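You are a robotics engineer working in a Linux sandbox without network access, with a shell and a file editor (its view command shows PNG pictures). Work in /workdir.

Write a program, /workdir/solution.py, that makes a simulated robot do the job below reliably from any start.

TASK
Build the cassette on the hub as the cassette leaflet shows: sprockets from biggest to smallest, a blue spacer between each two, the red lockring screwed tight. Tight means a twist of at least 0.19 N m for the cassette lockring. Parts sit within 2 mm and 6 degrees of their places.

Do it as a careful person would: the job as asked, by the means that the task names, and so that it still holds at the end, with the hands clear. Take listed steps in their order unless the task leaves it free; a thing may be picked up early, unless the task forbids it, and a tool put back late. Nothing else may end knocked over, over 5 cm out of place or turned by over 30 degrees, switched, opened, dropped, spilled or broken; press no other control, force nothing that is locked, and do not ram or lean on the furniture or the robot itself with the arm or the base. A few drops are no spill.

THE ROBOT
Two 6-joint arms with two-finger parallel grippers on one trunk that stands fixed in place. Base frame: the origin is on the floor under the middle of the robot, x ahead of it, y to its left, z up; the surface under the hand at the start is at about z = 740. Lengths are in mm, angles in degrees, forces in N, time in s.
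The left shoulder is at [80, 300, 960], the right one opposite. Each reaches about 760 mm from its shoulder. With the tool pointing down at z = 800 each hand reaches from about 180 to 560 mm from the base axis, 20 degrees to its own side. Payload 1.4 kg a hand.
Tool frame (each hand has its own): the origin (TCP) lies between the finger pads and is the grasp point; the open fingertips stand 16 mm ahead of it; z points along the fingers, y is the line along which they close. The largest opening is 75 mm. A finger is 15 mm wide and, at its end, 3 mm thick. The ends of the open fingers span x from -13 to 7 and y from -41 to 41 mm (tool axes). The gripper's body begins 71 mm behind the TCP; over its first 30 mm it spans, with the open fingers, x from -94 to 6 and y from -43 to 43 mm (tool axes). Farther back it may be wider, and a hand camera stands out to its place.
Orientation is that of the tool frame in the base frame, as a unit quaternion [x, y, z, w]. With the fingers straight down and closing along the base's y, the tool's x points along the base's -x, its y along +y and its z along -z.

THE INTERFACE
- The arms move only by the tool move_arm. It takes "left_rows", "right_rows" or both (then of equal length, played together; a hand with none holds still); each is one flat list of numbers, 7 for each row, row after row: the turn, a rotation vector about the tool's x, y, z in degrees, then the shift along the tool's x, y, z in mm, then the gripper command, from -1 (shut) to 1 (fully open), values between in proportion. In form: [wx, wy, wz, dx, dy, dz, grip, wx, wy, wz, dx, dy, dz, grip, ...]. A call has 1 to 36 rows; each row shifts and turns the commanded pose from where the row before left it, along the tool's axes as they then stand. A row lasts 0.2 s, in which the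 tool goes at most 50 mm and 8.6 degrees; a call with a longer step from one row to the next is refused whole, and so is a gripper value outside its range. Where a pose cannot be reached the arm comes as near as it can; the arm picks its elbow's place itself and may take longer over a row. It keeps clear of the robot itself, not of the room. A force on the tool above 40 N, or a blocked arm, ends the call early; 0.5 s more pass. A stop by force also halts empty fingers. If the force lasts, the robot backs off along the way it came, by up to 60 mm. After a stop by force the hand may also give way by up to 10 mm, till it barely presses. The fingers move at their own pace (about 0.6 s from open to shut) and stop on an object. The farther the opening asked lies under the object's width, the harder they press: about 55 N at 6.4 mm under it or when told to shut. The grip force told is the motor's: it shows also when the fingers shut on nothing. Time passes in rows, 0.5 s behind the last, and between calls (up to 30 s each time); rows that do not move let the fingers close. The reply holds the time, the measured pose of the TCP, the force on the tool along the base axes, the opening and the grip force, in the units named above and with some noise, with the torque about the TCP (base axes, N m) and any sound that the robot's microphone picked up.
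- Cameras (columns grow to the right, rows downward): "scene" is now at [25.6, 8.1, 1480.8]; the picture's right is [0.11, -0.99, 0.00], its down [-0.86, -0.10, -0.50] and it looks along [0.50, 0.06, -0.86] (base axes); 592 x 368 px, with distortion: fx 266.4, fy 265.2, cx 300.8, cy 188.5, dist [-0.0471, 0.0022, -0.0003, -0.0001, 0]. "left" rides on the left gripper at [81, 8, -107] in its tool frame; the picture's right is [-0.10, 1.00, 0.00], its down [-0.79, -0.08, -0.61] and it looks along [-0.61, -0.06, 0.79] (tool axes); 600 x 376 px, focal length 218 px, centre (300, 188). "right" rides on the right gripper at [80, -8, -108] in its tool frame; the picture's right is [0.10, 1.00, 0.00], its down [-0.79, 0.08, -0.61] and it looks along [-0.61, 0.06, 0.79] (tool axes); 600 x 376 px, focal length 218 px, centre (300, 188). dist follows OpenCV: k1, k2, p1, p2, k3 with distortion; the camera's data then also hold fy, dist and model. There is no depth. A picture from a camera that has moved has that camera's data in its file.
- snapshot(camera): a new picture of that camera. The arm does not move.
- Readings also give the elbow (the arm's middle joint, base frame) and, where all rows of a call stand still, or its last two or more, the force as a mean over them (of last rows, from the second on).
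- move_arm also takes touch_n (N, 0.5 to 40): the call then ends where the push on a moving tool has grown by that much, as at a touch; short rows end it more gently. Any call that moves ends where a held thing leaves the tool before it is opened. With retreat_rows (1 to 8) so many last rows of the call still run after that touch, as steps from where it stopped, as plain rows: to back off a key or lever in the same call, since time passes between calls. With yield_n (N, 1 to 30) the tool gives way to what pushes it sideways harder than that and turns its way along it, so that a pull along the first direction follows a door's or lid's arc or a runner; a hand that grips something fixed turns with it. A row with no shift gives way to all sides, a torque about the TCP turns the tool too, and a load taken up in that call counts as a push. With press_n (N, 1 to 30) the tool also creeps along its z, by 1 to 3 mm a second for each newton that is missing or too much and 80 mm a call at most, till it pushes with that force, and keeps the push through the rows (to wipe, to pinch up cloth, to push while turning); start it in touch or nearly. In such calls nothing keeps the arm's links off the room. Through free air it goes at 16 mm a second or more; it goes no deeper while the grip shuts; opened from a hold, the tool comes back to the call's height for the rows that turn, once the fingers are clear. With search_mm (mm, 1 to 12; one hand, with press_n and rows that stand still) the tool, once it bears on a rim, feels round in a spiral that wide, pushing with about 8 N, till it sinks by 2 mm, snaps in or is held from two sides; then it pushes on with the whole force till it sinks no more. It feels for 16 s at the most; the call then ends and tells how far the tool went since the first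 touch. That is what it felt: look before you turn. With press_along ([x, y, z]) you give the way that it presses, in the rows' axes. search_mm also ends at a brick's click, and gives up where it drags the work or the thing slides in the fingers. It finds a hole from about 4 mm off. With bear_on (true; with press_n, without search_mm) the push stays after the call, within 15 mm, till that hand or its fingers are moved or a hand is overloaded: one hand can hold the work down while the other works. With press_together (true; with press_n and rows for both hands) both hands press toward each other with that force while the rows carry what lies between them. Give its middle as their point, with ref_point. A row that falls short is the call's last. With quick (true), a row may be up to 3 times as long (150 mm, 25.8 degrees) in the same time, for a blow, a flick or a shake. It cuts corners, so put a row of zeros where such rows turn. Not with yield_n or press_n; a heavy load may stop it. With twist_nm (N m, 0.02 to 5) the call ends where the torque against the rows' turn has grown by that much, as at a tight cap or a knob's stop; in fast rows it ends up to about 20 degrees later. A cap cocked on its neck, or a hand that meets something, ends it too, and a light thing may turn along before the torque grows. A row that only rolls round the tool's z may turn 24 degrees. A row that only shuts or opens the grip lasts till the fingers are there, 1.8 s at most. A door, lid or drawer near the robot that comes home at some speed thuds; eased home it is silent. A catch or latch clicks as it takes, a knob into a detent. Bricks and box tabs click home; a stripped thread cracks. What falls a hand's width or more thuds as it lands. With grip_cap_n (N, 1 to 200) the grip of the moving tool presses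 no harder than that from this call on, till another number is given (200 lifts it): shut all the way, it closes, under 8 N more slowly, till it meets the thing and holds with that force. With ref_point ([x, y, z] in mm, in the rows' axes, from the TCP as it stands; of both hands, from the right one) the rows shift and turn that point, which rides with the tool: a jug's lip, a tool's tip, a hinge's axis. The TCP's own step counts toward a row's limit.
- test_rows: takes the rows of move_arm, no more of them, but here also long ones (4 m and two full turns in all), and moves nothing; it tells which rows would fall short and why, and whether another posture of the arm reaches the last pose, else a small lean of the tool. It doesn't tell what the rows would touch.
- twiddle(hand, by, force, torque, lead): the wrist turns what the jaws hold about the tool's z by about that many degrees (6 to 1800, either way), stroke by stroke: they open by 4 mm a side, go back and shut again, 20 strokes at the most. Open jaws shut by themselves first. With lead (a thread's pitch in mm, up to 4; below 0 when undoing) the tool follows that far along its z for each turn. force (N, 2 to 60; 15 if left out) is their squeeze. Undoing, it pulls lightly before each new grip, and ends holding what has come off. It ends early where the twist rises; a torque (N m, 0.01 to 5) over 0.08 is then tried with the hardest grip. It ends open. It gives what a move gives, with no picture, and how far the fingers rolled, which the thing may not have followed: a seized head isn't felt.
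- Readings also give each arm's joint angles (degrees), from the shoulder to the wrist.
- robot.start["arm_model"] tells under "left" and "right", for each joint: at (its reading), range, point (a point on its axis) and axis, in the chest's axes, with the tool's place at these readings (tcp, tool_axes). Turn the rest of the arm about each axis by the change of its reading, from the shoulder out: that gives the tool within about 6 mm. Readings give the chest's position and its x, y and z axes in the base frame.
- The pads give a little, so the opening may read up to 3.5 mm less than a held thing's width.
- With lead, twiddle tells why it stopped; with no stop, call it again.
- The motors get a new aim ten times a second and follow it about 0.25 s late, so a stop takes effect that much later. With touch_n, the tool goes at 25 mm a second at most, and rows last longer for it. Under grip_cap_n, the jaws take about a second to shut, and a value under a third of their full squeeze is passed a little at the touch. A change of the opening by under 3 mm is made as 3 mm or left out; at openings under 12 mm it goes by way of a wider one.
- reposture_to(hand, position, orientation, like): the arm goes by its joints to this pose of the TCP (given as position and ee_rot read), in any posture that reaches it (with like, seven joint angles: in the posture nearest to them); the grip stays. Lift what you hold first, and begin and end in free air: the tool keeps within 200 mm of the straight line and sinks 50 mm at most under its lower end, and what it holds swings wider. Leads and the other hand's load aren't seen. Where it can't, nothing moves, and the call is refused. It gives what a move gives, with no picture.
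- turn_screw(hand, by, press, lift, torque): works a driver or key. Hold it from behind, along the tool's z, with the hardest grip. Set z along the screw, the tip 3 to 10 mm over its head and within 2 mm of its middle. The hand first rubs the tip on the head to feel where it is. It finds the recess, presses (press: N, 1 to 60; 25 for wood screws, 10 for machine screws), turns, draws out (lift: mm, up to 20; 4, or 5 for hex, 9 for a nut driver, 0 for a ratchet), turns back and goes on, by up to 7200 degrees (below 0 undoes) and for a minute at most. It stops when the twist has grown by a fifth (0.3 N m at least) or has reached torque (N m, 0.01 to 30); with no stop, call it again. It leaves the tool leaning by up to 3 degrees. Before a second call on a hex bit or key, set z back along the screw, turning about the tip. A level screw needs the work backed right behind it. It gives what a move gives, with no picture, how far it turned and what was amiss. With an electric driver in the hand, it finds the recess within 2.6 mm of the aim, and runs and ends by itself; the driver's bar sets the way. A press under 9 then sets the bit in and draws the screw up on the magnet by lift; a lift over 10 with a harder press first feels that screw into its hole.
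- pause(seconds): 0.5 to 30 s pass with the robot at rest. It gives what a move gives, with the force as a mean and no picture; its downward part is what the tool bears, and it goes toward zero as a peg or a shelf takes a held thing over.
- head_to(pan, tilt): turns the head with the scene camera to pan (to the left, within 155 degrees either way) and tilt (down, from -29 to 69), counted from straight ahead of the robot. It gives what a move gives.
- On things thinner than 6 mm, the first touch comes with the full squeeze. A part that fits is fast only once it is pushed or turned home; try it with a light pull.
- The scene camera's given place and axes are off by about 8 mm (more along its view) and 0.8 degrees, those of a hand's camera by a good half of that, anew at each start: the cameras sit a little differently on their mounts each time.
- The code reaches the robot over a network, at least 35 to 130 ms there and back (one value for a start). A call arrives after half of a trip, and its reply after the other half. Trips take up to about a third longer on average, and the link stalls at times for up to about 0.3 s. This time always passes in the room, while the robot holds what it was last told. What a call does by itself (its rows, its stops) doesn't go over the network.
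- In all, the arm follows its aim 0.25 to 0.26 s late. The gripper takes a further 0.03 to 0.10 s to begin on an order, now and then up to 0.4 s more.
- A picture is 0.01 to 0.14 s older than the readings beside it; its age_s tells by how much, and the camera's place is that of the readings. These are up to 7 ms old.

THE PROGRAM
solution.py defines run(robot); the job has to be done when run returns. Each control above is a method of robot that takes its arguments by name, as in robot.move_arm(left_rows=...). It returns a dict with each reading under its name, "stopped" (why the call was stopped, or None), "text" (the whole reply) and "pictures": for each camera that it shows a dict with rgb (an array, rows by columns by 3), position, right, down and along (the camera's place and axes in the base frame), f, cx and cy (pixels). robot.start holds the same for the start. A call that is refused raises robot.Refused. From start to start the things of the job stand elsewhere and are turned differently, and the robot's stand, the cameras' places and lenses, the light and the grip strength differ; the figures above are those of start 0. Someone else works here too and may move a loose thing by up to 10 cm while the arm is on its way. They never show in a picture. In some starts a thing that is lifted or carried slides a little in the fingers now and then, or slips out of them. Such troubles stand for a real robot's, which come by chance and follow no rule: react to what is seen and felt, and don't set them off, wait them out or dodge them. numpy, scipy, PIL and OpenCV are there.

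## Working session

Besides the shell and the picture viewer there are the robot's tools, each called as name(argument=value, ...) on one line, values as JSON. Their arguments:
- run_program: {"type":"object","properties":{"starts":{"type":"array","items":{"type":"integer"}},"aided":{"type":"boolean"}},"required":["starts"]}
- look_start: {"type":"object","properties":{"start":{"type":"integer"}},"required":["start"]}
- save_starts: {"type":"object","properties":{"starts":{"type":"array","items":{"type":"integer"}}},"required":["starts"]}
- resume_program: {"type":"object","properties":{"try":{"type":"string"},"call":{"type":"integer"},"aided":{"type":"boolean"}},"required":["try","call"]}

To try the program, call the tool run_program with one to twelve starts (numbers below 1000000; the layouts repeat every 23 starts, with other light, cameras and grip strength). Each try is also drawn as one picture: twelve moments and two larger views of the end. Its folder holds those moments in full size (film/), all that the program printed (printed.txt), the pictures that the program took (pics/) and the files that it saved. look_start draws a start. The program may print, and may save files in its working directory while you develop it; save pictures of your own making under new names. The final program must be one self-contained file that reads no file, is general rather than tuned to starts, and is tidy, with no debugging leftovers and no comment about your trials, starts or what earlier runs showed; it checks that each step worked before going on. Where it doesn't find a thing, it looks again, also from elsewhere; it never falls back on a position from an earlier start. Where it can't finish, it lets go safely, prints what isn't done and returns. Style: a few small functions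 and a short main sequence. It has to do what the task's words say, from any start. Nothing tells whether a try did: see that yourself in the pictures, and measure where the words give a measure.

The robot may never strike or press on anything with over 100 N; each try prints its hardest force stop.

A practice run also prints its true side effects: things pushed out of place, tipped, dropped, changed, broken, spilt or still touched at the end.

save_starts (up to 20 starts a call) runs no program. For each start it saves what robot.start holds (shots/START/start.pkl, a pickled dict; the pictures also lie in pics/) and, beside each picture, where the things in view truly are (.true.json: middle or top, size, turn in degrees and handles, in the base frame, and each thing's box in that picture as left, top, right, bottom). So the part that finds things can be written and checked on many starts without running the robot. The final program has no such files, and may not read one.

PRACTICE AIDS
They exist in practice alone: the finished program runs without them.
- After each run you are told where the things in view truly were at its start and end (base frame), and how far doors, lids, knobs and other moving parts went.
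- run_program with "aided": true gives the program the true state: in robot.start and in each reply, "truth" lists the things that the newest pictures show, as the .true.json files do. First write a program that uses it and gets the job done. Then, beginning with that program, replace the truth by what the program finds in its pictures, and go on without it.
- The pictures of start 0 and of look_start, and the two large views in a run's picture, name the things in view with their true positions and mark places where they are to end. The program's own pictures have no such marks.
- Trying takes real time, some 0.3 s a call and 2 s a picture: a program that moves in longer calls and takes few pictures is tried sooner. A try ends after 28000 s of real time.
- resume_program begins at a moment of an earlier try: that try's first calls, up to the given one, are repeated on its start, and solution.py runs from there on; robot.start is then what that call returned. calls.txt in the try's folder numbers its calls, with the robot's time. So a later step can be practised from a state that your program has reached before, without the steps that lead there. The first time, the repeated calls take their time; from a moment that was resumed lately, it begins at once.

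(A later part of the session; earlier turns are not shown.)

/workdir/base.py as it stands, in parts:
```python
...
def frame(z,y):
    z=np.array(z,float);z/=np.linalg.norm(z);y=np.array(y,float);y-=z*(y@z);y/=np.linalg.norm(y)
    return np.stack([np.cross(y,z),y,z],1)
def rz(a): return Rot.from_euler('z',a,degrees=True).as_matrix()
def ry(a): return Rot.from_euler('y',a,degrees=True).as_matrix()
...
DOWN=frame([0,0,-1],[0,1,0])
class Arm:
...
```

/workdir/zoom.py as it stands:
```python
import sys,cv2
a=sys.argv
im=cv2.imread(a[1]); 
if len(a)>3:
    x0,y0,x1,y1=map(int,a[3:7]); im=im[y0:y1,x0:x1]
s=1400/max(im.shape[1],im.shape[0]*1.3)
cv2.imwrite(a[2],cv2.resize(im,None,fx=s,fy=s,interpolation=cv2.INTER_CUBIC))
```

View /workdir/runs/003_start0/film.png

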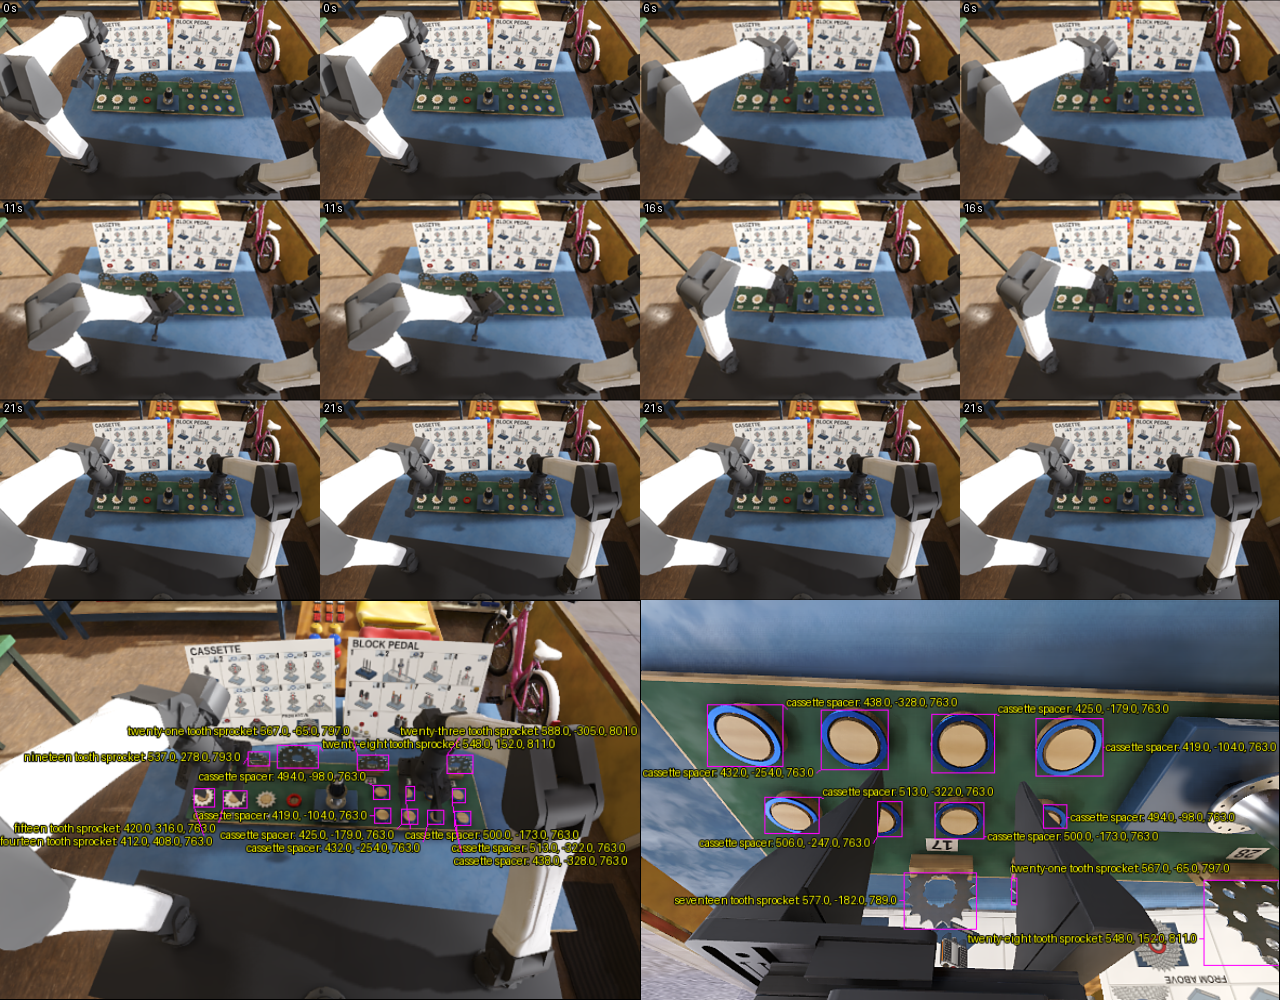

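```bash
cd /workdir; cat > sheet.py <<'E'
import sys,cv2,numpy as np
out=sys.argv[1]; cols=int(sys.argv[2]); ims=[]
for f in sys.argv[3:]:
    im=cv2.imread(f)
    if 'scene' not in f and 'film' not in f and 'raw' not in out: im=im[::-1,::-1].copy()
    im=cv2.resize(im,(600,376)); cv2.putText(im,f.split('/')[-1],(3,14),0,.5,(0,255,255),1); ims.append(im)
while len(ims)%cols: ims.append(ims[0]*0)
cv2.imwrite(out,np.vstack([np.hstack(ims[i:i+cols]) for i in range(0,len(ims),cols)]))
E
python3 sheet.py v/a.png 3 runs/003_start0/pics/0{02,04,06,09,11,13,16,19,21,24}_left.png runs/003_start0/pics/027_right.png
```

```text
(no output)
```

View /workdir/v/a.png

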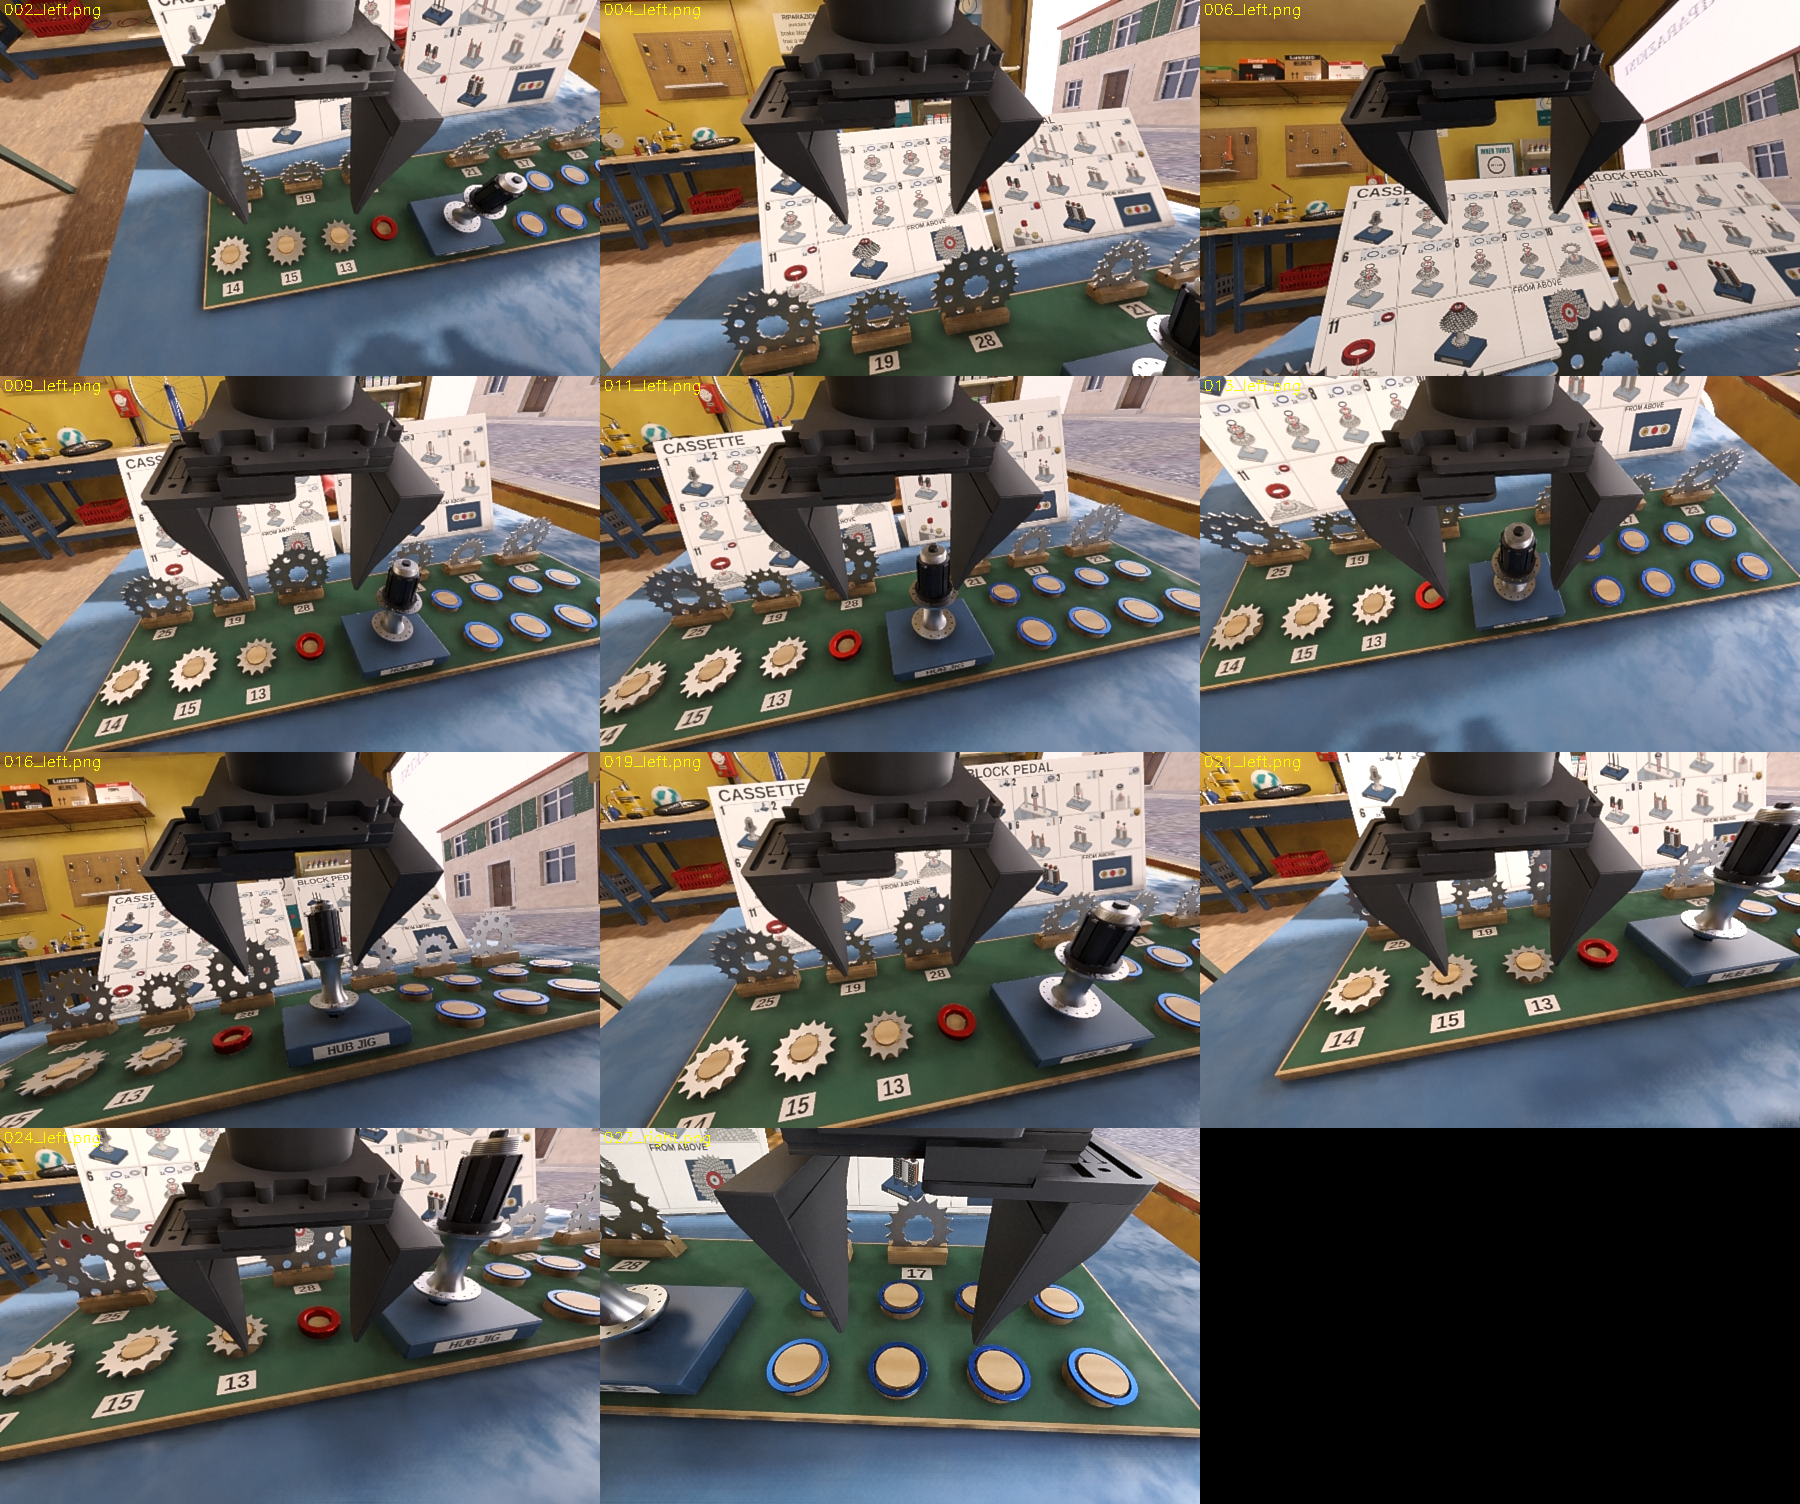

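```bash
cd /workdir; cat > kin.py <<'E'
class Kin:
    def __init__(s,start,h):
        m=start['arm_model'][h]; k=[0,1,3,4,5,6]; s.k=k
        s.at=np.array(m['at'])[k]; s.rng=np.array(m['range'])[k]; s.ax=np.array(m['axis'])[k]; s.ax/=np.linalg.norm(s.ax,axis=1)[:,None]
        c=np.array(start['chest position'])
        s.pt=np.array(m['point'])[k]+c; s.p=np.array(m['tcp'])+c; s.R=Rot.from_matrix(np.array(m['tool_axes']).T).as_matrix()
    def fk(s,q):
        R=np.eye(3);t=np.zeros(3);P=[];A=[]
        for i in range(6):
            P.append(R@s.pt[i]+t);A.append(R@s.ax[i])
            Q=Rot.from_rotvec(s.ax[i]*np.radians(q[i]-s.at[i])).as_matrix()
            t=t+R@(s.pt[i]-Q@s.pt[i]);R=R@Q
        return R@s.p+t,R@s.R,np.array(P),np.array(A)
    def ik(s,p,R,q=None):
        q=(s.at if q is None else q).copy()
        for it in range(80):
            a,B,P,A=s.fk(q)
            e=np.r_[p-a,200*Rot.from_matrix(R@B.T).as_rotvec()]
            if np.linalg.norm(e)<.01:break
            J=np.vstack([np.cross(A,a-P).T,200*A.T])
            d=np.degrees(np.linalg.solve(J.T@J+25*np.eye(6),J.T@e))
            q=q+d*min(1,15/np.abs(d).max())
        return q,np.linalg.norm(e),min((q-s.rng[:,0]).min(),(s.rng[:,1]-q).min())
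E
cat > t.py <<'E'
from base import *
exec(open('kin.py').read())
import json
st=pickle.load(open('shots/0/start.pkl','rb'))
K=Kin(st,'left')
print(K.fk(np.array([1.8, 22.9, 74.6, 85.4, 90.1, 1.5]))[0],[377.2, 289.1, 993.2])
for p in [[445,20,900],[445,20,930],[445,20,960],[500,0,900],[500,0,930],[500,-60,900],[500,-60,930],[550,150,870],[610,400,870],[640,400,870],[646,50,870]]:
    print(p,K.ik(np.array(p,float),DOWN))
# board frame
for s in [0,2,7]:
    T={}
    for c in ['scene','left','right']:
        for t in json.load(open(f'shots/{s}/pics/000_{c}.true.json'))['things']: T[(t['name'],tuple(t['centre']))]=t
    a=np.array([k[1] for k in T if 'twenty-eight' in k[0]][0]); b=np.array([k[1] for k in T if 'twenty-three' in k[0]][0])
    y=(a-b)[:2];y/=np.linalg.norm(y);x=np.array([y[1],-y[0]])
    print(np.degrees(np.arctan2(x[1],x[0])))
    for k,t in T.items(): print(k[0],np.array([(np.array(k[1])-a)[:2]@x,(np.array(k[1])-a)[:2]@y]),t['size'])
E
python3 t.py
python3 zoom.py runs/003_start0/pics/019_left.png v/a.png 20 60 320 260; python3 zoom.py runs/003_start0/pics/006_left.png v/b.png 170 0 500 220
```

```text
[377.26 289.15 992.92] [377.2, 289.1, 993.2]
[445, 20, 900] (array([33.13, 68.67, 16.12, 94.93, 89.99, 33.16]), np.float64(8.945579576587471), np.float64(-6.927695177593023))
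[445, 20, 930] (array([ 33.12,  68.35,  10.38, 100.56,  89.97,  33.19]), np.float64(18.60144083410605), np.float64(-12.558467213508592))
[445, 20, 960] (array([ 33.11,  66.49,   8.1 , 104.4 ,  89.95,  33.22]), np.float64(29.695601161681168), np.float64(-16.404589279605617))
[500, 0, 900] (array([31.76, 73.97,  8.54, 95.34, 89.93, 31.98]), np.float64(55.81497165111406), np.float64(-7.338024247161556))
[500, 0, 930] (array([31.75, 72.16,  6.45, 99.09, 89.91, 31.99]), np.float64(65.02840416243546), np.float64(-11.088735565748408))
[500, -60, 900] (array([36.58, 74.29,  9.51, 92.65, 89.89, 36.98]), np.float64(82.9910916776053), np.float64(-4.653971651111448))
[500, -60, 930] (array([36.56, 72.44,  7.77, 96.39, 89.88, 36.94]), np.float64(92.86671057907753), np.float64(-8.387466572608318))
[550, 150, 870] (array([15.68, 77.83,  6.03, 94.83, 89.98, 15.75]), np.float64(35.42352340839795), np.float64(-6.8305708900811055))
[610, 400, 870] (array([-9.54, 79.76,  4.06, 93.12, 90.02, -9.64]), np.float64(74.81737631347129), np.float64(-5.120898268070462))
[640, 400, 870] (array([-9.08, 80.61,  3.32, 91.78, 90.02, -9.21]), np.float64(98.93679037557534), np.float64(-3.7798980797059443))
[646, 50, 870] (array([21.5 , 81.37,  3.08, 89.65, 89.97, 21.9 ]), np.float64(137.34474911225644), np.float64(-1.652139974899029))
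5.002199857588265
twenty-eight tooth sprocket [0. 0.] [119.0, 119.0, 2.0]
cassette spacer [ -75.59 -244.34] [43.0, 43.0, 3.0]
twenty-five tooth sprocket [  0.7  248.89] [107.0, 107.0, 2.0]
cassette spacer [ -76.16 -319.58] [43.0, 43.0, 3.0]
twenty-three tooth sprocket [   0.   -458.75] [99.0, 99.0, 2.0]
cassette spacer [ -76.63 -393.82] [43.0, 43.0, 3.0]
twenty-one tooth sprocket [   0.01 -217.83] [91.0, 91.0, 2.0]
cassette spacer [ -76.2  -469.14] [43.0, 43.0, 3.0]
nineteen tooth sprocket [  0.03 126.48] [82.0, 83.0, 2.0]
cassette spacer [-150.83 -243.78] [43.0, 43.0, 3.0]
seventeen tooth sprocket [  -0.23 -335.26] [74.0, 75.0, 2.0]
cassette spacer [-151.39 -319.01] [43.0, 43.0, 3.0]
fifteen tooth sprocket [-113.21  174.54] [66.0, 67.0, 2.0]
cassette spacer [-150.96 -394.34] [43.0, 43.0, 3.0]
fourteen tooth sprocket [-113.16  266.88] [62.0, 63.0, 2.0]
cassette spacer [-151.43 -468.58] [43.0, 43.0, 3.0]
-6.892423122485141
twenty-eight tooth sprocket [0. 0.] [119.0, 119.0, 2.0]
cassette spacer [ -76.28 -243.92] [43.0, 43.0, 3.0]
twenty-five tooth sprocket [  0.14 248.82] [107.0, 107.0, 2.0]
cassette spacer [ -76.21 -319.45] [43.0, 43.0, 3.0]
twenty-three tooth sprocket [   0.   -458.31] [99.0, 99.0, 2.0]
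cassette spacer [ -76.27 -394.  ] [43.0, 43.0, 3.0]
twenty-one tooth sprocket [   0.11 -217.56] [91.0, 91.0, 2.0]
cassette spacer [ -76.2  -469.54] [43.0, 43.0, 3.0]
nineteen tooth sprocket [  0.76 127.01] [82.0, 83.0, 2.0]
cassette spacer [-150.83 -243.86] [43.0, 43.0, 3.0]
seventeen tooth sprocket [   0.25 -335.39] [74.0, 75.0, 2.0]
cassette spacer [-150.76 -319.4 ] [43.0, 43.0, 3.0]
fifteen tooth sprocket [-113.78  174.61] [66.0, 67.0, 2.0]
cassette spacer [-150.81 -393.95] [43.0, 43.0, 3.0]
cassette spacer [-150.87 -468.49] [43.0, 43.0, 3.0]
thirteen tooth sprocket [-113.02   85.05] [58.0, 59.0, 2.0]
5.375243390757096
twenty-eight tooth sprocket [0. 0.] [119.0, 119.0, 2.0]
cassette spacer [ -76.19 -243.94] [43.0, 43.0, 3.0]
twenty-five tooth sprocket [  0.24 248.07] [107.0, 107.0, 2.0]
cassette spacer [ -76.24 -319.26] [43.0, 43.0, 3.0]
twenty-three tooth sprocket [  -0.   -459.02] [99.0, 99.0, 2.0]
cassette spacer [ -76.3  -394.59] [43.0, 43.0, 3.0]
twenty-one tooth sprocket [  -0.42 -217.92] [91.0, 91.0, 2.0]
cassette spacer [ -76.26 -468.92] [43.0, 43.0, 3.0]
nineteen tooth sprocket [ -0.14 126.57] [82.0, 83.0, 2.0]
cassette spacer [-151.51 -243.88] [43.0, 43.0, 3.0]
seventeen tooth sprocket [  -0.42 -335.44] [74.0, 75.0, 2.0]
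cassette spacer [-151.57 -319.2 ] [43.0, 43.0, 3.0]
fifteen tooth sprocket [-113.16  174.37] [66.0, 67.0, 2.0]
cassette spacer [-151.63 -394.53] [43.0, 43.0, 3.0]
fourteen tooth sprocket [-113.6   265.81] [62.0, 63.0, 2.0]
cassette spacer [-151.59 -468.86] [43.0, 43.0, 3.0]
```

View /workdir/v/a.png

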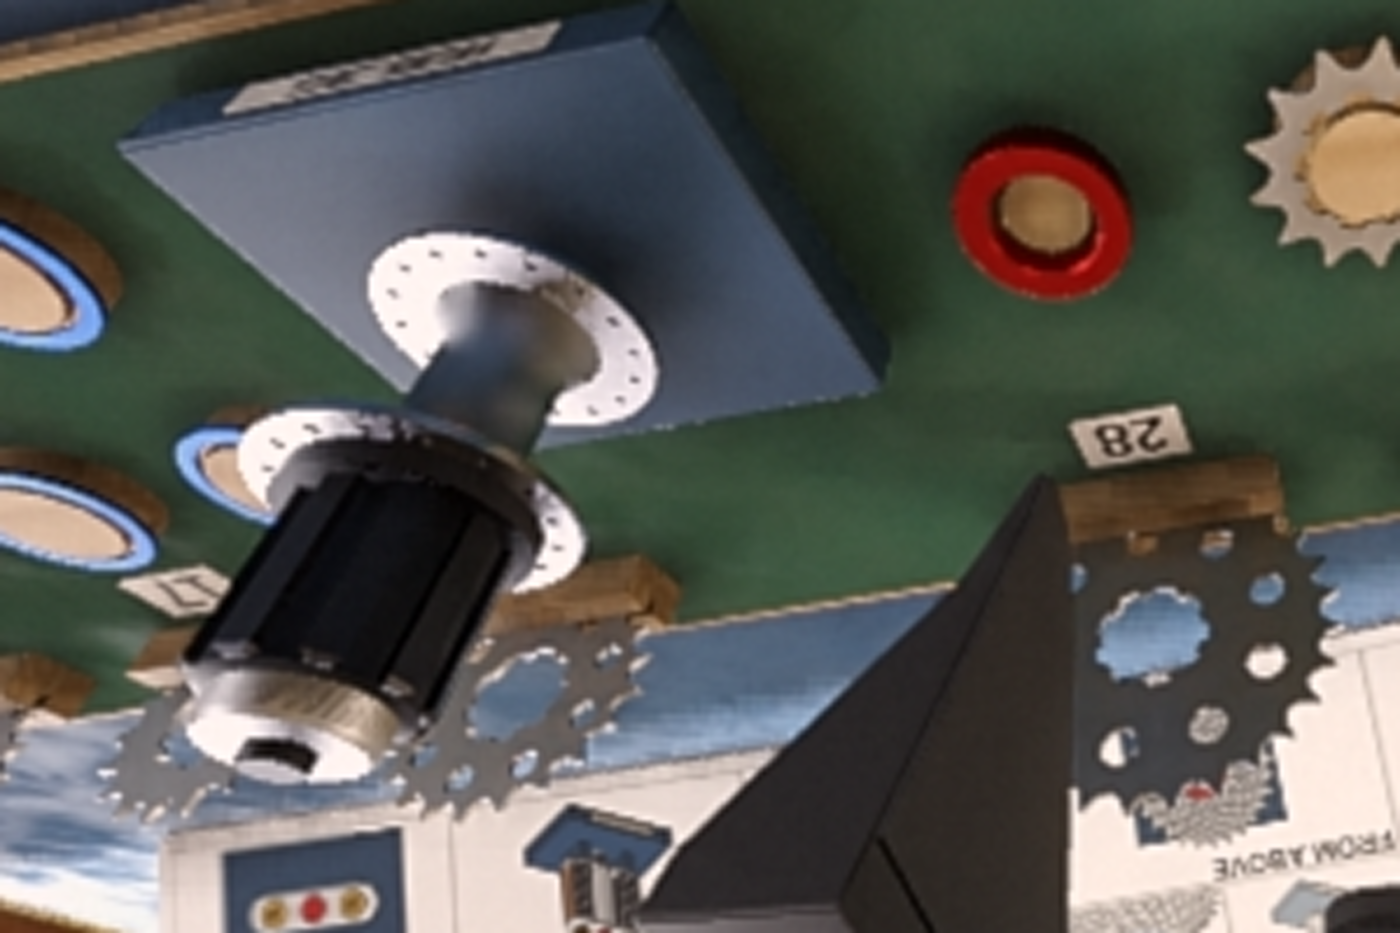

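```bash
cd /workdir; cat > e2.py <<'E'
def aim(cam,target,h,roll=0):
    # tool pose for the camera at cam looking at target
    cam=np.array(cam,float);d=np.array(target,float)-cam;d/=np.linalg.norm(d)
    y=np.cross([0,0,1],d);y/=np.linalg.norm(y)
    R=frame(d,y)@rz(roll)@ry(37.7)
    return cam-R@np.array([81,8 if h=='left' else -8,-107]),R
def run(robot):
    L=Arm(robot,'left');R=Arm(robot,'right')
    KL=Kin(robot.start,'left');KR=Kin(robot.start,'right')
    def go(A,K,p,Rm,snap=True):
        q,e,m=K.ik(np.array(p,float),Rm)
        if e>1 or m<2: print('skip',p,e,m);return
        A.go(p,Rm,still=2)
        if snap: robot.snapshot(camera=A.h)
    go(L,KL,[380,200,950],DOWN@ry(-15),False)
    for p,R_ in [([445,20,925],rz(-30)@DOWN@ry(-25)),([455,15,905],rz(-30)@DOWN@ry(-25)),([440,20,905],rz(0)@DOWN@ry(-15)),([440,20,905],rz(-70)@DOWN@ry(-15)),([430,30,920],rz(-30)@DOWN@ry(-20)),
                 ([480,150,930],DOWN@ry(-30)),([540,150,895],DOWN@ry(-30)),([520,150,830],DOWN@ry(-30)),([500,280,830],DOWN@ry(-30)),([500,400,830],DOWN@ry(-30)),([430,400,800],DOWN),([435,316,790],DOWN),([440,226,790],DOWN),([440,150,795],DOWN),
                 ([480,230,900],DOWN@ry(-20)),([620,240,920],DOWN@ry(-40)),([680,280,880],DOWN@ry(-40)),([680,180,880],DOWN@ry(-40)),([620,240,920],DOWN@ry(-40)),([420,220,900],DOWN@ry(-20))]:
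        go(L,KL,p,R_)
    p=L.p.copy()
    for d in [[0,0,0],[1,0,0],[2,0,0],[3,0,0],[4,0,0],[6,0,0],[8,0,0],[10,0,0],[9,0,0],[8,0,0],[6,0,0],[4,0,0],[2,0,0],[0,0,0],[0,2,0],[0,4,0],[0,6,0],[0,8,0],[0,10,0],[0,8,0],[0,6,0],[0,4,0],[0,2,0],[0,0,0],[0,0,2],[0,0,4],[0,0,6],[0,0,8],[0,0,6],[0,0,4],[0,0,2],[0,0,0],[0,0,-2],[0,0,-4]]:
        L.go(p+d)
E
cat base.py kin.py e2.py > solution.py
```

```text
(no output)
```

run_program(starts=[0])

```text
start 0: the program ran to its end; ended at 66 s after 75 calls; force stops 0; side effects: none; picture: runs/004_start0/film.png
truly, at the start (base frame, mm): twenty-eight tooth sprocket middle [548.0, 152.0, 811.0], turned -85.0 degrees; cassette spacer middle [494.0, -98.0, 763.0], turned -85.0 degrees; twenty-five tooth sprocket middle [527.0, 400.0, 805.0], turned -85.0 degrees; cassette spacer middle [500.0, -173.0, 763.0], turned -85.0 degrees; twenty-three tooth sprocket middle [588.0, -305.0, 801.0], turned -85.0 degrees; cassette spacer middle [506.0, -247.0, 763.0], turned -85.0 degrees; twenty-one tooth sprocket middle [567.0, -65.0, 797.0], turned -85.0 degrees; cassette spacer middle [513.0, -322.0, 763.0], turned -85.0 degrees; nineteen tooth sprocket middle [537.0, 278.0, 793.0], turned -85.0 degrees; cassette spacer middle [419.0, -104.0, 763.0], turned -85.0 degrees; seventeen tooth sprocket middle [577.0, -182.0, 789.0], turned -85.0 degrees; cassette spacer middle [425.0, -179.0, 763.0], turned -85.0 degrees; fifteen tooth sprocket middle [420.0, 316.0, 763.0], turned 20.0 degrees; cassette spacer middle [432.0, -254.0, 763.0], turned -85.0 degrees; fourteen tooth sprocket middle [412.0, 408.0, 763.0], turned 13.0 degrees; cassette spacer middle [438.0, -328.0, 763.0], turned -85.0 degrees
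truly, at the end (base frame, mm): twenty-eight tooth sprocket middle [559.0, 128.0, 824.0], turned 116.0 degrees; cassette spacer middle [494.0, -98.0, 763.0], turned -85.0 degrees; twenty-five tooth sprocket middle [537.0, 344.0, 814.0], turned 100.0 degrees; cassette spacer middle [500.0, -173.0, 763.0], turned -85.0 degrees; twenty-three tooth sprocket middle [588.0, -305.0, 801.0], turned -85.0 degrees; cassette spacer middle [507.0, -247.0, 763.0], turned -85.0 degrees; twenty-one tooth sprocket middle [567.0, -65.0, 797.0], turned -85.0 degrees; cassette spacer middle [513.0, -322.0, 763.0], turned -85.0 degrees; nineteen tooth sprocket middle [538.0, 278.0, 793.0], turned -85.0 degrees; cassette spacer middle [419.0, -104.0, 763.0], turned -85.0 degrees; seventeen tooth sprocket middle [577.0, -182.0, 789.0], turned -85.0 degrees; cassette spacer middle [425.0, -179.0, 763.0], turned -85.0 degrees; fifteen tooth sprocket middle [420.0, 316.0, 763.0], turned 20.0 degrees; cassette spacer middle [432.0, -254.0, 763.0], turned -85.0 degrees; fourteen tooth sprocket middle [412.0, 408.0, 763.0], turned 13.0 degrees; cassette spacer middle [438.0, -328.0, 763.0], turned -85.0 degrees
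900.] err [-0.1 -0.9 -2.9] rot [0.28 0.66 0.4 ] F [7.9, -2.8, -0.4] None [12.4, 15.5, 0.0, 105.7, 40.0, 94.5, 12.0] []
left cmd [420. 228. 900.] err [ 0.3 -0.2 -3.1] rot [0.26 0.77 0.51] F [5.2, -1.8, 1.0] None [11.9, 15.5, 0.0, 105.8, 40.0, 94.4, 11.7] []
left cmd [420. 230. 900.] err [-0.8 -0.8 -3.2] rot [0.37 0.77 0.53] F [4.3, -2.2, 0.6] None [11.7, 15.2, 0.0, 106.2, 39.9, 94.3, 11.5] []
left cmd [420. 228. 900.] err [-1.3  0.1 -3.3] rot [0.39 0.77 0.42] F [3.8, -0.7, 0.2] None [11.9, 15.3, 0.0, 106.1, 39.9, 94.3, 11.5] []
left cmd [420. 226. 900.] err [-1.3  1.2 -3.4] rot [0.43 0.77 0.19] F [2.4, 0.1, 0.2] None [12.1, 15.3, 0.0, 106.1, 39.9, 94.4, 11.6] []
left cmd [420. 224. 900.] err [-1.6  2.5 -3.4] rot [0.43 0.77 0.19] F [2.5, 0.6, -0.4] None [12.2, 15.3, 0.0, 106.1, 39.9, 94.4, 11.6] []
left cmd [420. 222. 900.] err [-1.8  2.  -3.5] rot [ 0.36  0.77 -0.05] F [1.0, 0.3, -0.4] None [12.6, 15.3, 0.0, 106.1, 39.9, 94.4, 11.7] []
left cmd [420. 220. 900.] err [-2.2  2.4 -3.5] rot [ 0.25  0.89 -0.07] F [-1.7, 2.3, -1.9] None [12.8, 15.3, 0.0, 106.1, 39.9, 94.4, 12.0] []
left cmd [420. 220. 902.] err [-2.3  2.3 -5.3] rot [ 0.25  0.77 -0.07] F [-0.3, 0.2, -1.7] None [12.8, 15.3, 0.0, 106.1, 39.9, 94.4, 12.0] []
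left cmd [420. 220. 904.] err [-1.9  1.5 -6.2] rot [ 0.25  0.89 -0.07] F [-0.8, 0.9, -2.8] None [12.9, 15.3, 0.0, 105.8, 40.3, 94.4, 12.1] []
left cmd [420. 220. 906.] err [-1.9  1.7 -6.6] rot [ 0.25  0.89 -0.07] F [-0.8, 0.4, -2.7] None [12.9, 15.2, 0.0, 105.5, 40.7, 94.4, 12.1] []
left cmd [420. 220. 908.] err [-1.8  1.6 -7.4] rot [ 0.25  1.   -0.07] F [-0.2, 0.4, -2.7] None [12.9, 15.2, 0.0, 105.2, 41.0, 94.4, 12.1] []
left cmd [420. 220. 906.] err [-1.8  1.6 -5.5] rot [ 0.25  1.   -0.07] F [0.5, 0.7, -2.6] None [12.9, 15.3, 0.0, 105.2, 41.0, 94.4, 12.1] []
left cmd [420. 220. 904.] err [-1.7  1.5 -3.7] rot [ 0.25  1.   -0.07] F [2.3, -0.7, -1.4] None [12.9, 15.3, 0.0, 105.3, 40.9, 94.4, 12.1] []
left cmd [420. 220. 902.] err [-1.4  1.5 -1.7] rot [ 0.25  0.89 -0.07] F [1.4, -0.3, 0.4] None [12.9, 15.3, 0.0, 105.3, 40.8, 94.4, 12.1] []
left cmd [420. 220. 900.] err [0.1 1.  0.4] rot [ 0.13  0.55 -0.09] F [5.1, -0.5, 0.7] None [12.9, 15.3, 0.0, 105.3, 40.4, 94.4, 12.1] []
left cmd [420. 220. 898.] err [0.8 1.5 0.8] rot [ 0.13  0.3  -0.09] F [3.4, -1.1, 0.7] None [12.9, 15.3, 0.0, 105.7, 39.8, 94.4, 12.0] []
left cmd [420. 220. 896.] err [-0.2  1.3  0.6] rot [ 0.13  0.3  -0.09] F [2.8, -1.3, 0.6] None [12.9, 15.3, 0.0, 106.2, 39.3, 94.4, 12.1] []
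```

```bash
cd /workdir; cut -c1-130 runs/004_start0/printed.txt | head -38; python3 sheet.py v/a.png 3 $(ls runs/004_start0/pics/*_left.png | tail -n +2 | head -18)
```

```text
left cmd [380. 200. 950.] err [ 1.6 -0.5  4.1] rot [-0.18 -0.06 -0.37] F [1.6, -0.3, 1.4] None [17.3, 10.1, 0.0, 98.7, 56.7, 94.2,
left cmd [445.  20. 925.] err [-1.1  0.9  3.4] rot [-0.16 -0.16  0.55] F [-3.4, 2.7, -0.7] None [36.4, 32.2, 0.0, 75.8, 46.9, 92.9
left cmd [455.  15. 905.] err [-3.1  2.3  0.2] rot [0.37 0.42 0.5 ] F [-3.8, 2.5, -1.3] None [36.2, 35.7, 0.0, 75.4, 44.6, 92.8, 6
left cmd [440.  20. 905.] err [-0.1 -0.2  3.8] rot [-0.52 -0.29 -0.42] F [-5.1, 5.5, -1.3] None [36.3, 43.4, 0.0, 60.1, 63.7, 98.4
left cmd [440.  20. 905.] err [0.3 1.  3. ] rot [-0.21 -0.38  0.51] F [-7.8, 6.8, -2.3] None [36.2, 43.3, 0.0, 60.4, 63.2, 81.9, -
left cmd [430.  30. 920.] err [-0.8 -0.3 -6.4] rot [ 0.55  0.89 -0.43] F [3.5, -2.6, 0.3] None [36.4, 34.6, 0.0, 74.3, 52.2, 91.9,
left cmd [480. 150. 930.] err [-12.1 -47.2   5. ] rot [-8.24  1.39 -6.48] F [1.6, -8.1, 1.8] None [24.6, 22.1, 0.0, 91.0, 36.9, 91
left cmd [540. 150. 895.] err [  4.3 -28.2  25.5] rot [-6.2  -3.78 -2.14] F [-7.5, -0.9, 1.3] None [20.3, 33.8, 0.0, 78.1, 34.2, 9
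left cmd [520. 150. 830.] err [ 47.1 -17.   67.6] rot [ -6.04 -13.46   1.24] F [0.3, 0.3, 10.9] None [19.6, 32.4, 0.0, 90.0, 14.6,
left cmd [500. 280. 830.] err [ 6.3 -2.2 12.5] rot [-1.23 -2.3   0.62] F [-1.7, 0.3, 0.9] None [2.7, 26.5, 0.0, 107.6, 13.7, 90.7,
left cmd [500. 400. 830.] err [-1.5  0.7  3.8] rot [ 0.21 -0.49  0.53] F [-8.3, -2.6, 1.1] None [-14.3, 29.4, 0.0, 104.4, 16.4, 83
left cmd [430. 400. 800.] err [-0.2 -0.2  3.9] rot [-0.11 -0.69  0.46] F [-2.9, -0.4, 0.1] None [-13.7, 42.0, 0.0, 88.0, 49.3, 89.
left cmd [435. 316. 790.] err [15.4 28.9 18.1] rot [ 5.73 -3.67  4.01] F [1.5, 5.7, 6.5] None [-4.2, 40.9, 0.0, 88.6, 46.6, 95.5, 
left cmd [440. 226. 790.] err [14.3 17.8 15.9] rot [ 1.72 -3.21  2.64] F [-4.1, 6.8, 5.2] None [7.9, 43.0, 0.0, 85.4, 48.8, 92.2, 
left cmd [440. 150. 795.] err [ 4.1 -2.7  6.4] rot [ 0.11 -1.26  0.  ] F [1.2, -1.8, 0.3] None [19.9, 47.8, 0.0, 78.0, 53.0, 90.6,
left cmd [480. 230. 900.] err [-1.7 -2.3 -5.2] rot [-0.15  1.11  0.21] F [5.5, -1.0, 0.4] None [10.0, 27.7, 0.0, 89.1, 44.5, 93.1,
left cmd [620. 240. 920.] err [-5.  -3.8  2.4] rot [-0.47  0.23 -0.05] F [-9.1, 0.3, -1.0] None [7.4, 39.7, 0.0, 70.5, 30.2, 94.3,
left cmd [680. 280. 880.] err [ 2.  -5.5  7.6] rot [-0.01 -1.11  0.36] F [-11.2, -0.3, -1.5] None [2.7, 58.7, 0.0, 44.9, 35.4, 92.
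left cmd [680. 180. 880.] err [ 2.4 -2.7  7. ] rot [-0.13 -0.96 -0.66] F [-8.8, 2.6, -1.7] None [12.5, 66.6, 0.0, 29.6, 43.5, 97.6
left cmd [620. 240. 920.] err [-0.9 -1.6 -8.6] rot [0.27 0.85 0.59] F [5.7, -1.7, 0.2] None [7.3, 41.7, 0.0, 69.2, 30.2, 95.2, 6.0
left cmd [420. 220. 900.] err [ 3.9  0.8 -1.3] rot [ 0.23 -0.04  0.04] F [6.0, -0.4, 0.6] None [12.9, 15.7, 0.0, 105.3, 39.5, 94.6
left cmd [420. 220. 900.] err [ 3.9  0.8 -1.4] rot [ 0.23 -0.04  0.04] F [4.3, -0.8, 0.3] None [12.9, 15.7, 0.0, 105.3, 39.5, 94.6
left cmd [421. 220. 900.] err [ 3.   0.8 -1.5] rot [ 0.23 -0.04  0.04] F [4.3, 0.2, -0.3] None [12.9, 15.7, 0.0, 105.3, 39.5, 94.6
left cmd [422. 220. 900.] err [ 2.   0.9 -1.6] rot [ 0.23 -0.04  0.04] F [3.1, 1.4, 0.4] None [12.9, 15.7, 0.0, 105.3, 39.4, 94.6,
left cmd [423. 220. 900.] err [ 1.   0.8 -1.7] rot [ 0.23 -0.04  0.04] F [1.6, 0.1, -0.3] None [12.9, 15.7, 0.0, 105.3, 39.4, 94.6
left cmd [424. 220. 900.] err [ 0.   1.1 -1.8] rot [ 0.21 -0.04  0.15] F [-1.6, 0.2, -0.5] None [12.9, 15.7, 0.0, 105.3, 39.4, 94.
left cmd [426. 220. 900.] err [-1.3  0.5 -1. ] rot [ 0.09 -0.17  0.13] F [-5.0, 1.3, -1.9] None [12.9, 15.7, 0.0, 105.1, 39.4, 94.
left cmd [428. 220. 900.] err [-1.1  1.4  1.2] rot [ 0.07 -0.39  0.25] F [-9.5, 2.8, -1.1] None [12.7, 15.8, 0.0, 104.5, 39.7, 94.
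left cmd [430. 220. 900.] err [-1.2  0.2  1.6] rot [ 0.07 -0.39  0.25] F [-5.1, 1.4, -1.2] None [12.8, 16.2, 0.0, 103.9, 39.9, 94.
left cmd [429. 220. 900.] err [-0.2  0.1  1.7] rot [ 0.09 -0.39  0.13] F [-3.2, 0.6, -1.2] None [12.8, 16.2, 0.0, 103.9, 39.9, 94.
left cmd [428. 220. 900.] err [0.8 0.1 1.8] rot [ 0.09 -0.39  0.13] F [-1.6, 0.8, -1.5] None [12.8, 16.2, 0.0, 103.9, 39.9, 94.5, 
left cmd [426. 220. 900.] err [ 2.6 -0.2  1.9] rot [ 0.09 -0.51  0.13] F [1.1, -0.2, -0.3] None [12.9, 16.2, 0.0, 103.9, 39.9, 94.
left cmd [424. 220. 900.] err [2.5 0.4 0. ] rot [ 0.23 -0.04  0.04] F [3.9, -0.5, 1.4] None [12.9, 16.2, 0.0, 104.3, 40.0, 94.6, 1
left cmd [422. 220. 900.] err [ 1.   1.  -2.4] rot [0.34 0.55 0.06] F [5.7, -0.5, -0.5] None [12.9, 16.1, 0.0, 104.9, 40.0, 94.6, 
left cmd [420. 220. 900.] err [ 1.4  1.4 -2.4] rot [0.34 0.66 0.06] F [4.9, -0.3, 0.0] None [12.9, 15.7, 0.0, 105.3, 40.0, 94.6, 1
left cmd [420. 222. 900.] err [ 0.5  0.2 -2.6] rot [0.34 0.66 0.06] F [6.2, -0.3, 0.5] None [12.8, 15.6, 0.0, 105.5, 40.0, 94.5, 1
left cmd [420. 224. 900.] err [ 0.7 -0.7 -2.7] rot [0.3  0.66 0.29] F [3.8, -1.7, 0.5] None [12.6, 15.6, 0.0, 105.5, 40.0, 94.5, 1
left cmd [420. 226. 900.] err [-0.1 -0.9 -2.9] rot [0.28 0.66 0.4 ] F [7.9, -2.8, -0.4] None [12.4, 15.5, 0.0, 105.7, 40.0, 94.5, 
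```

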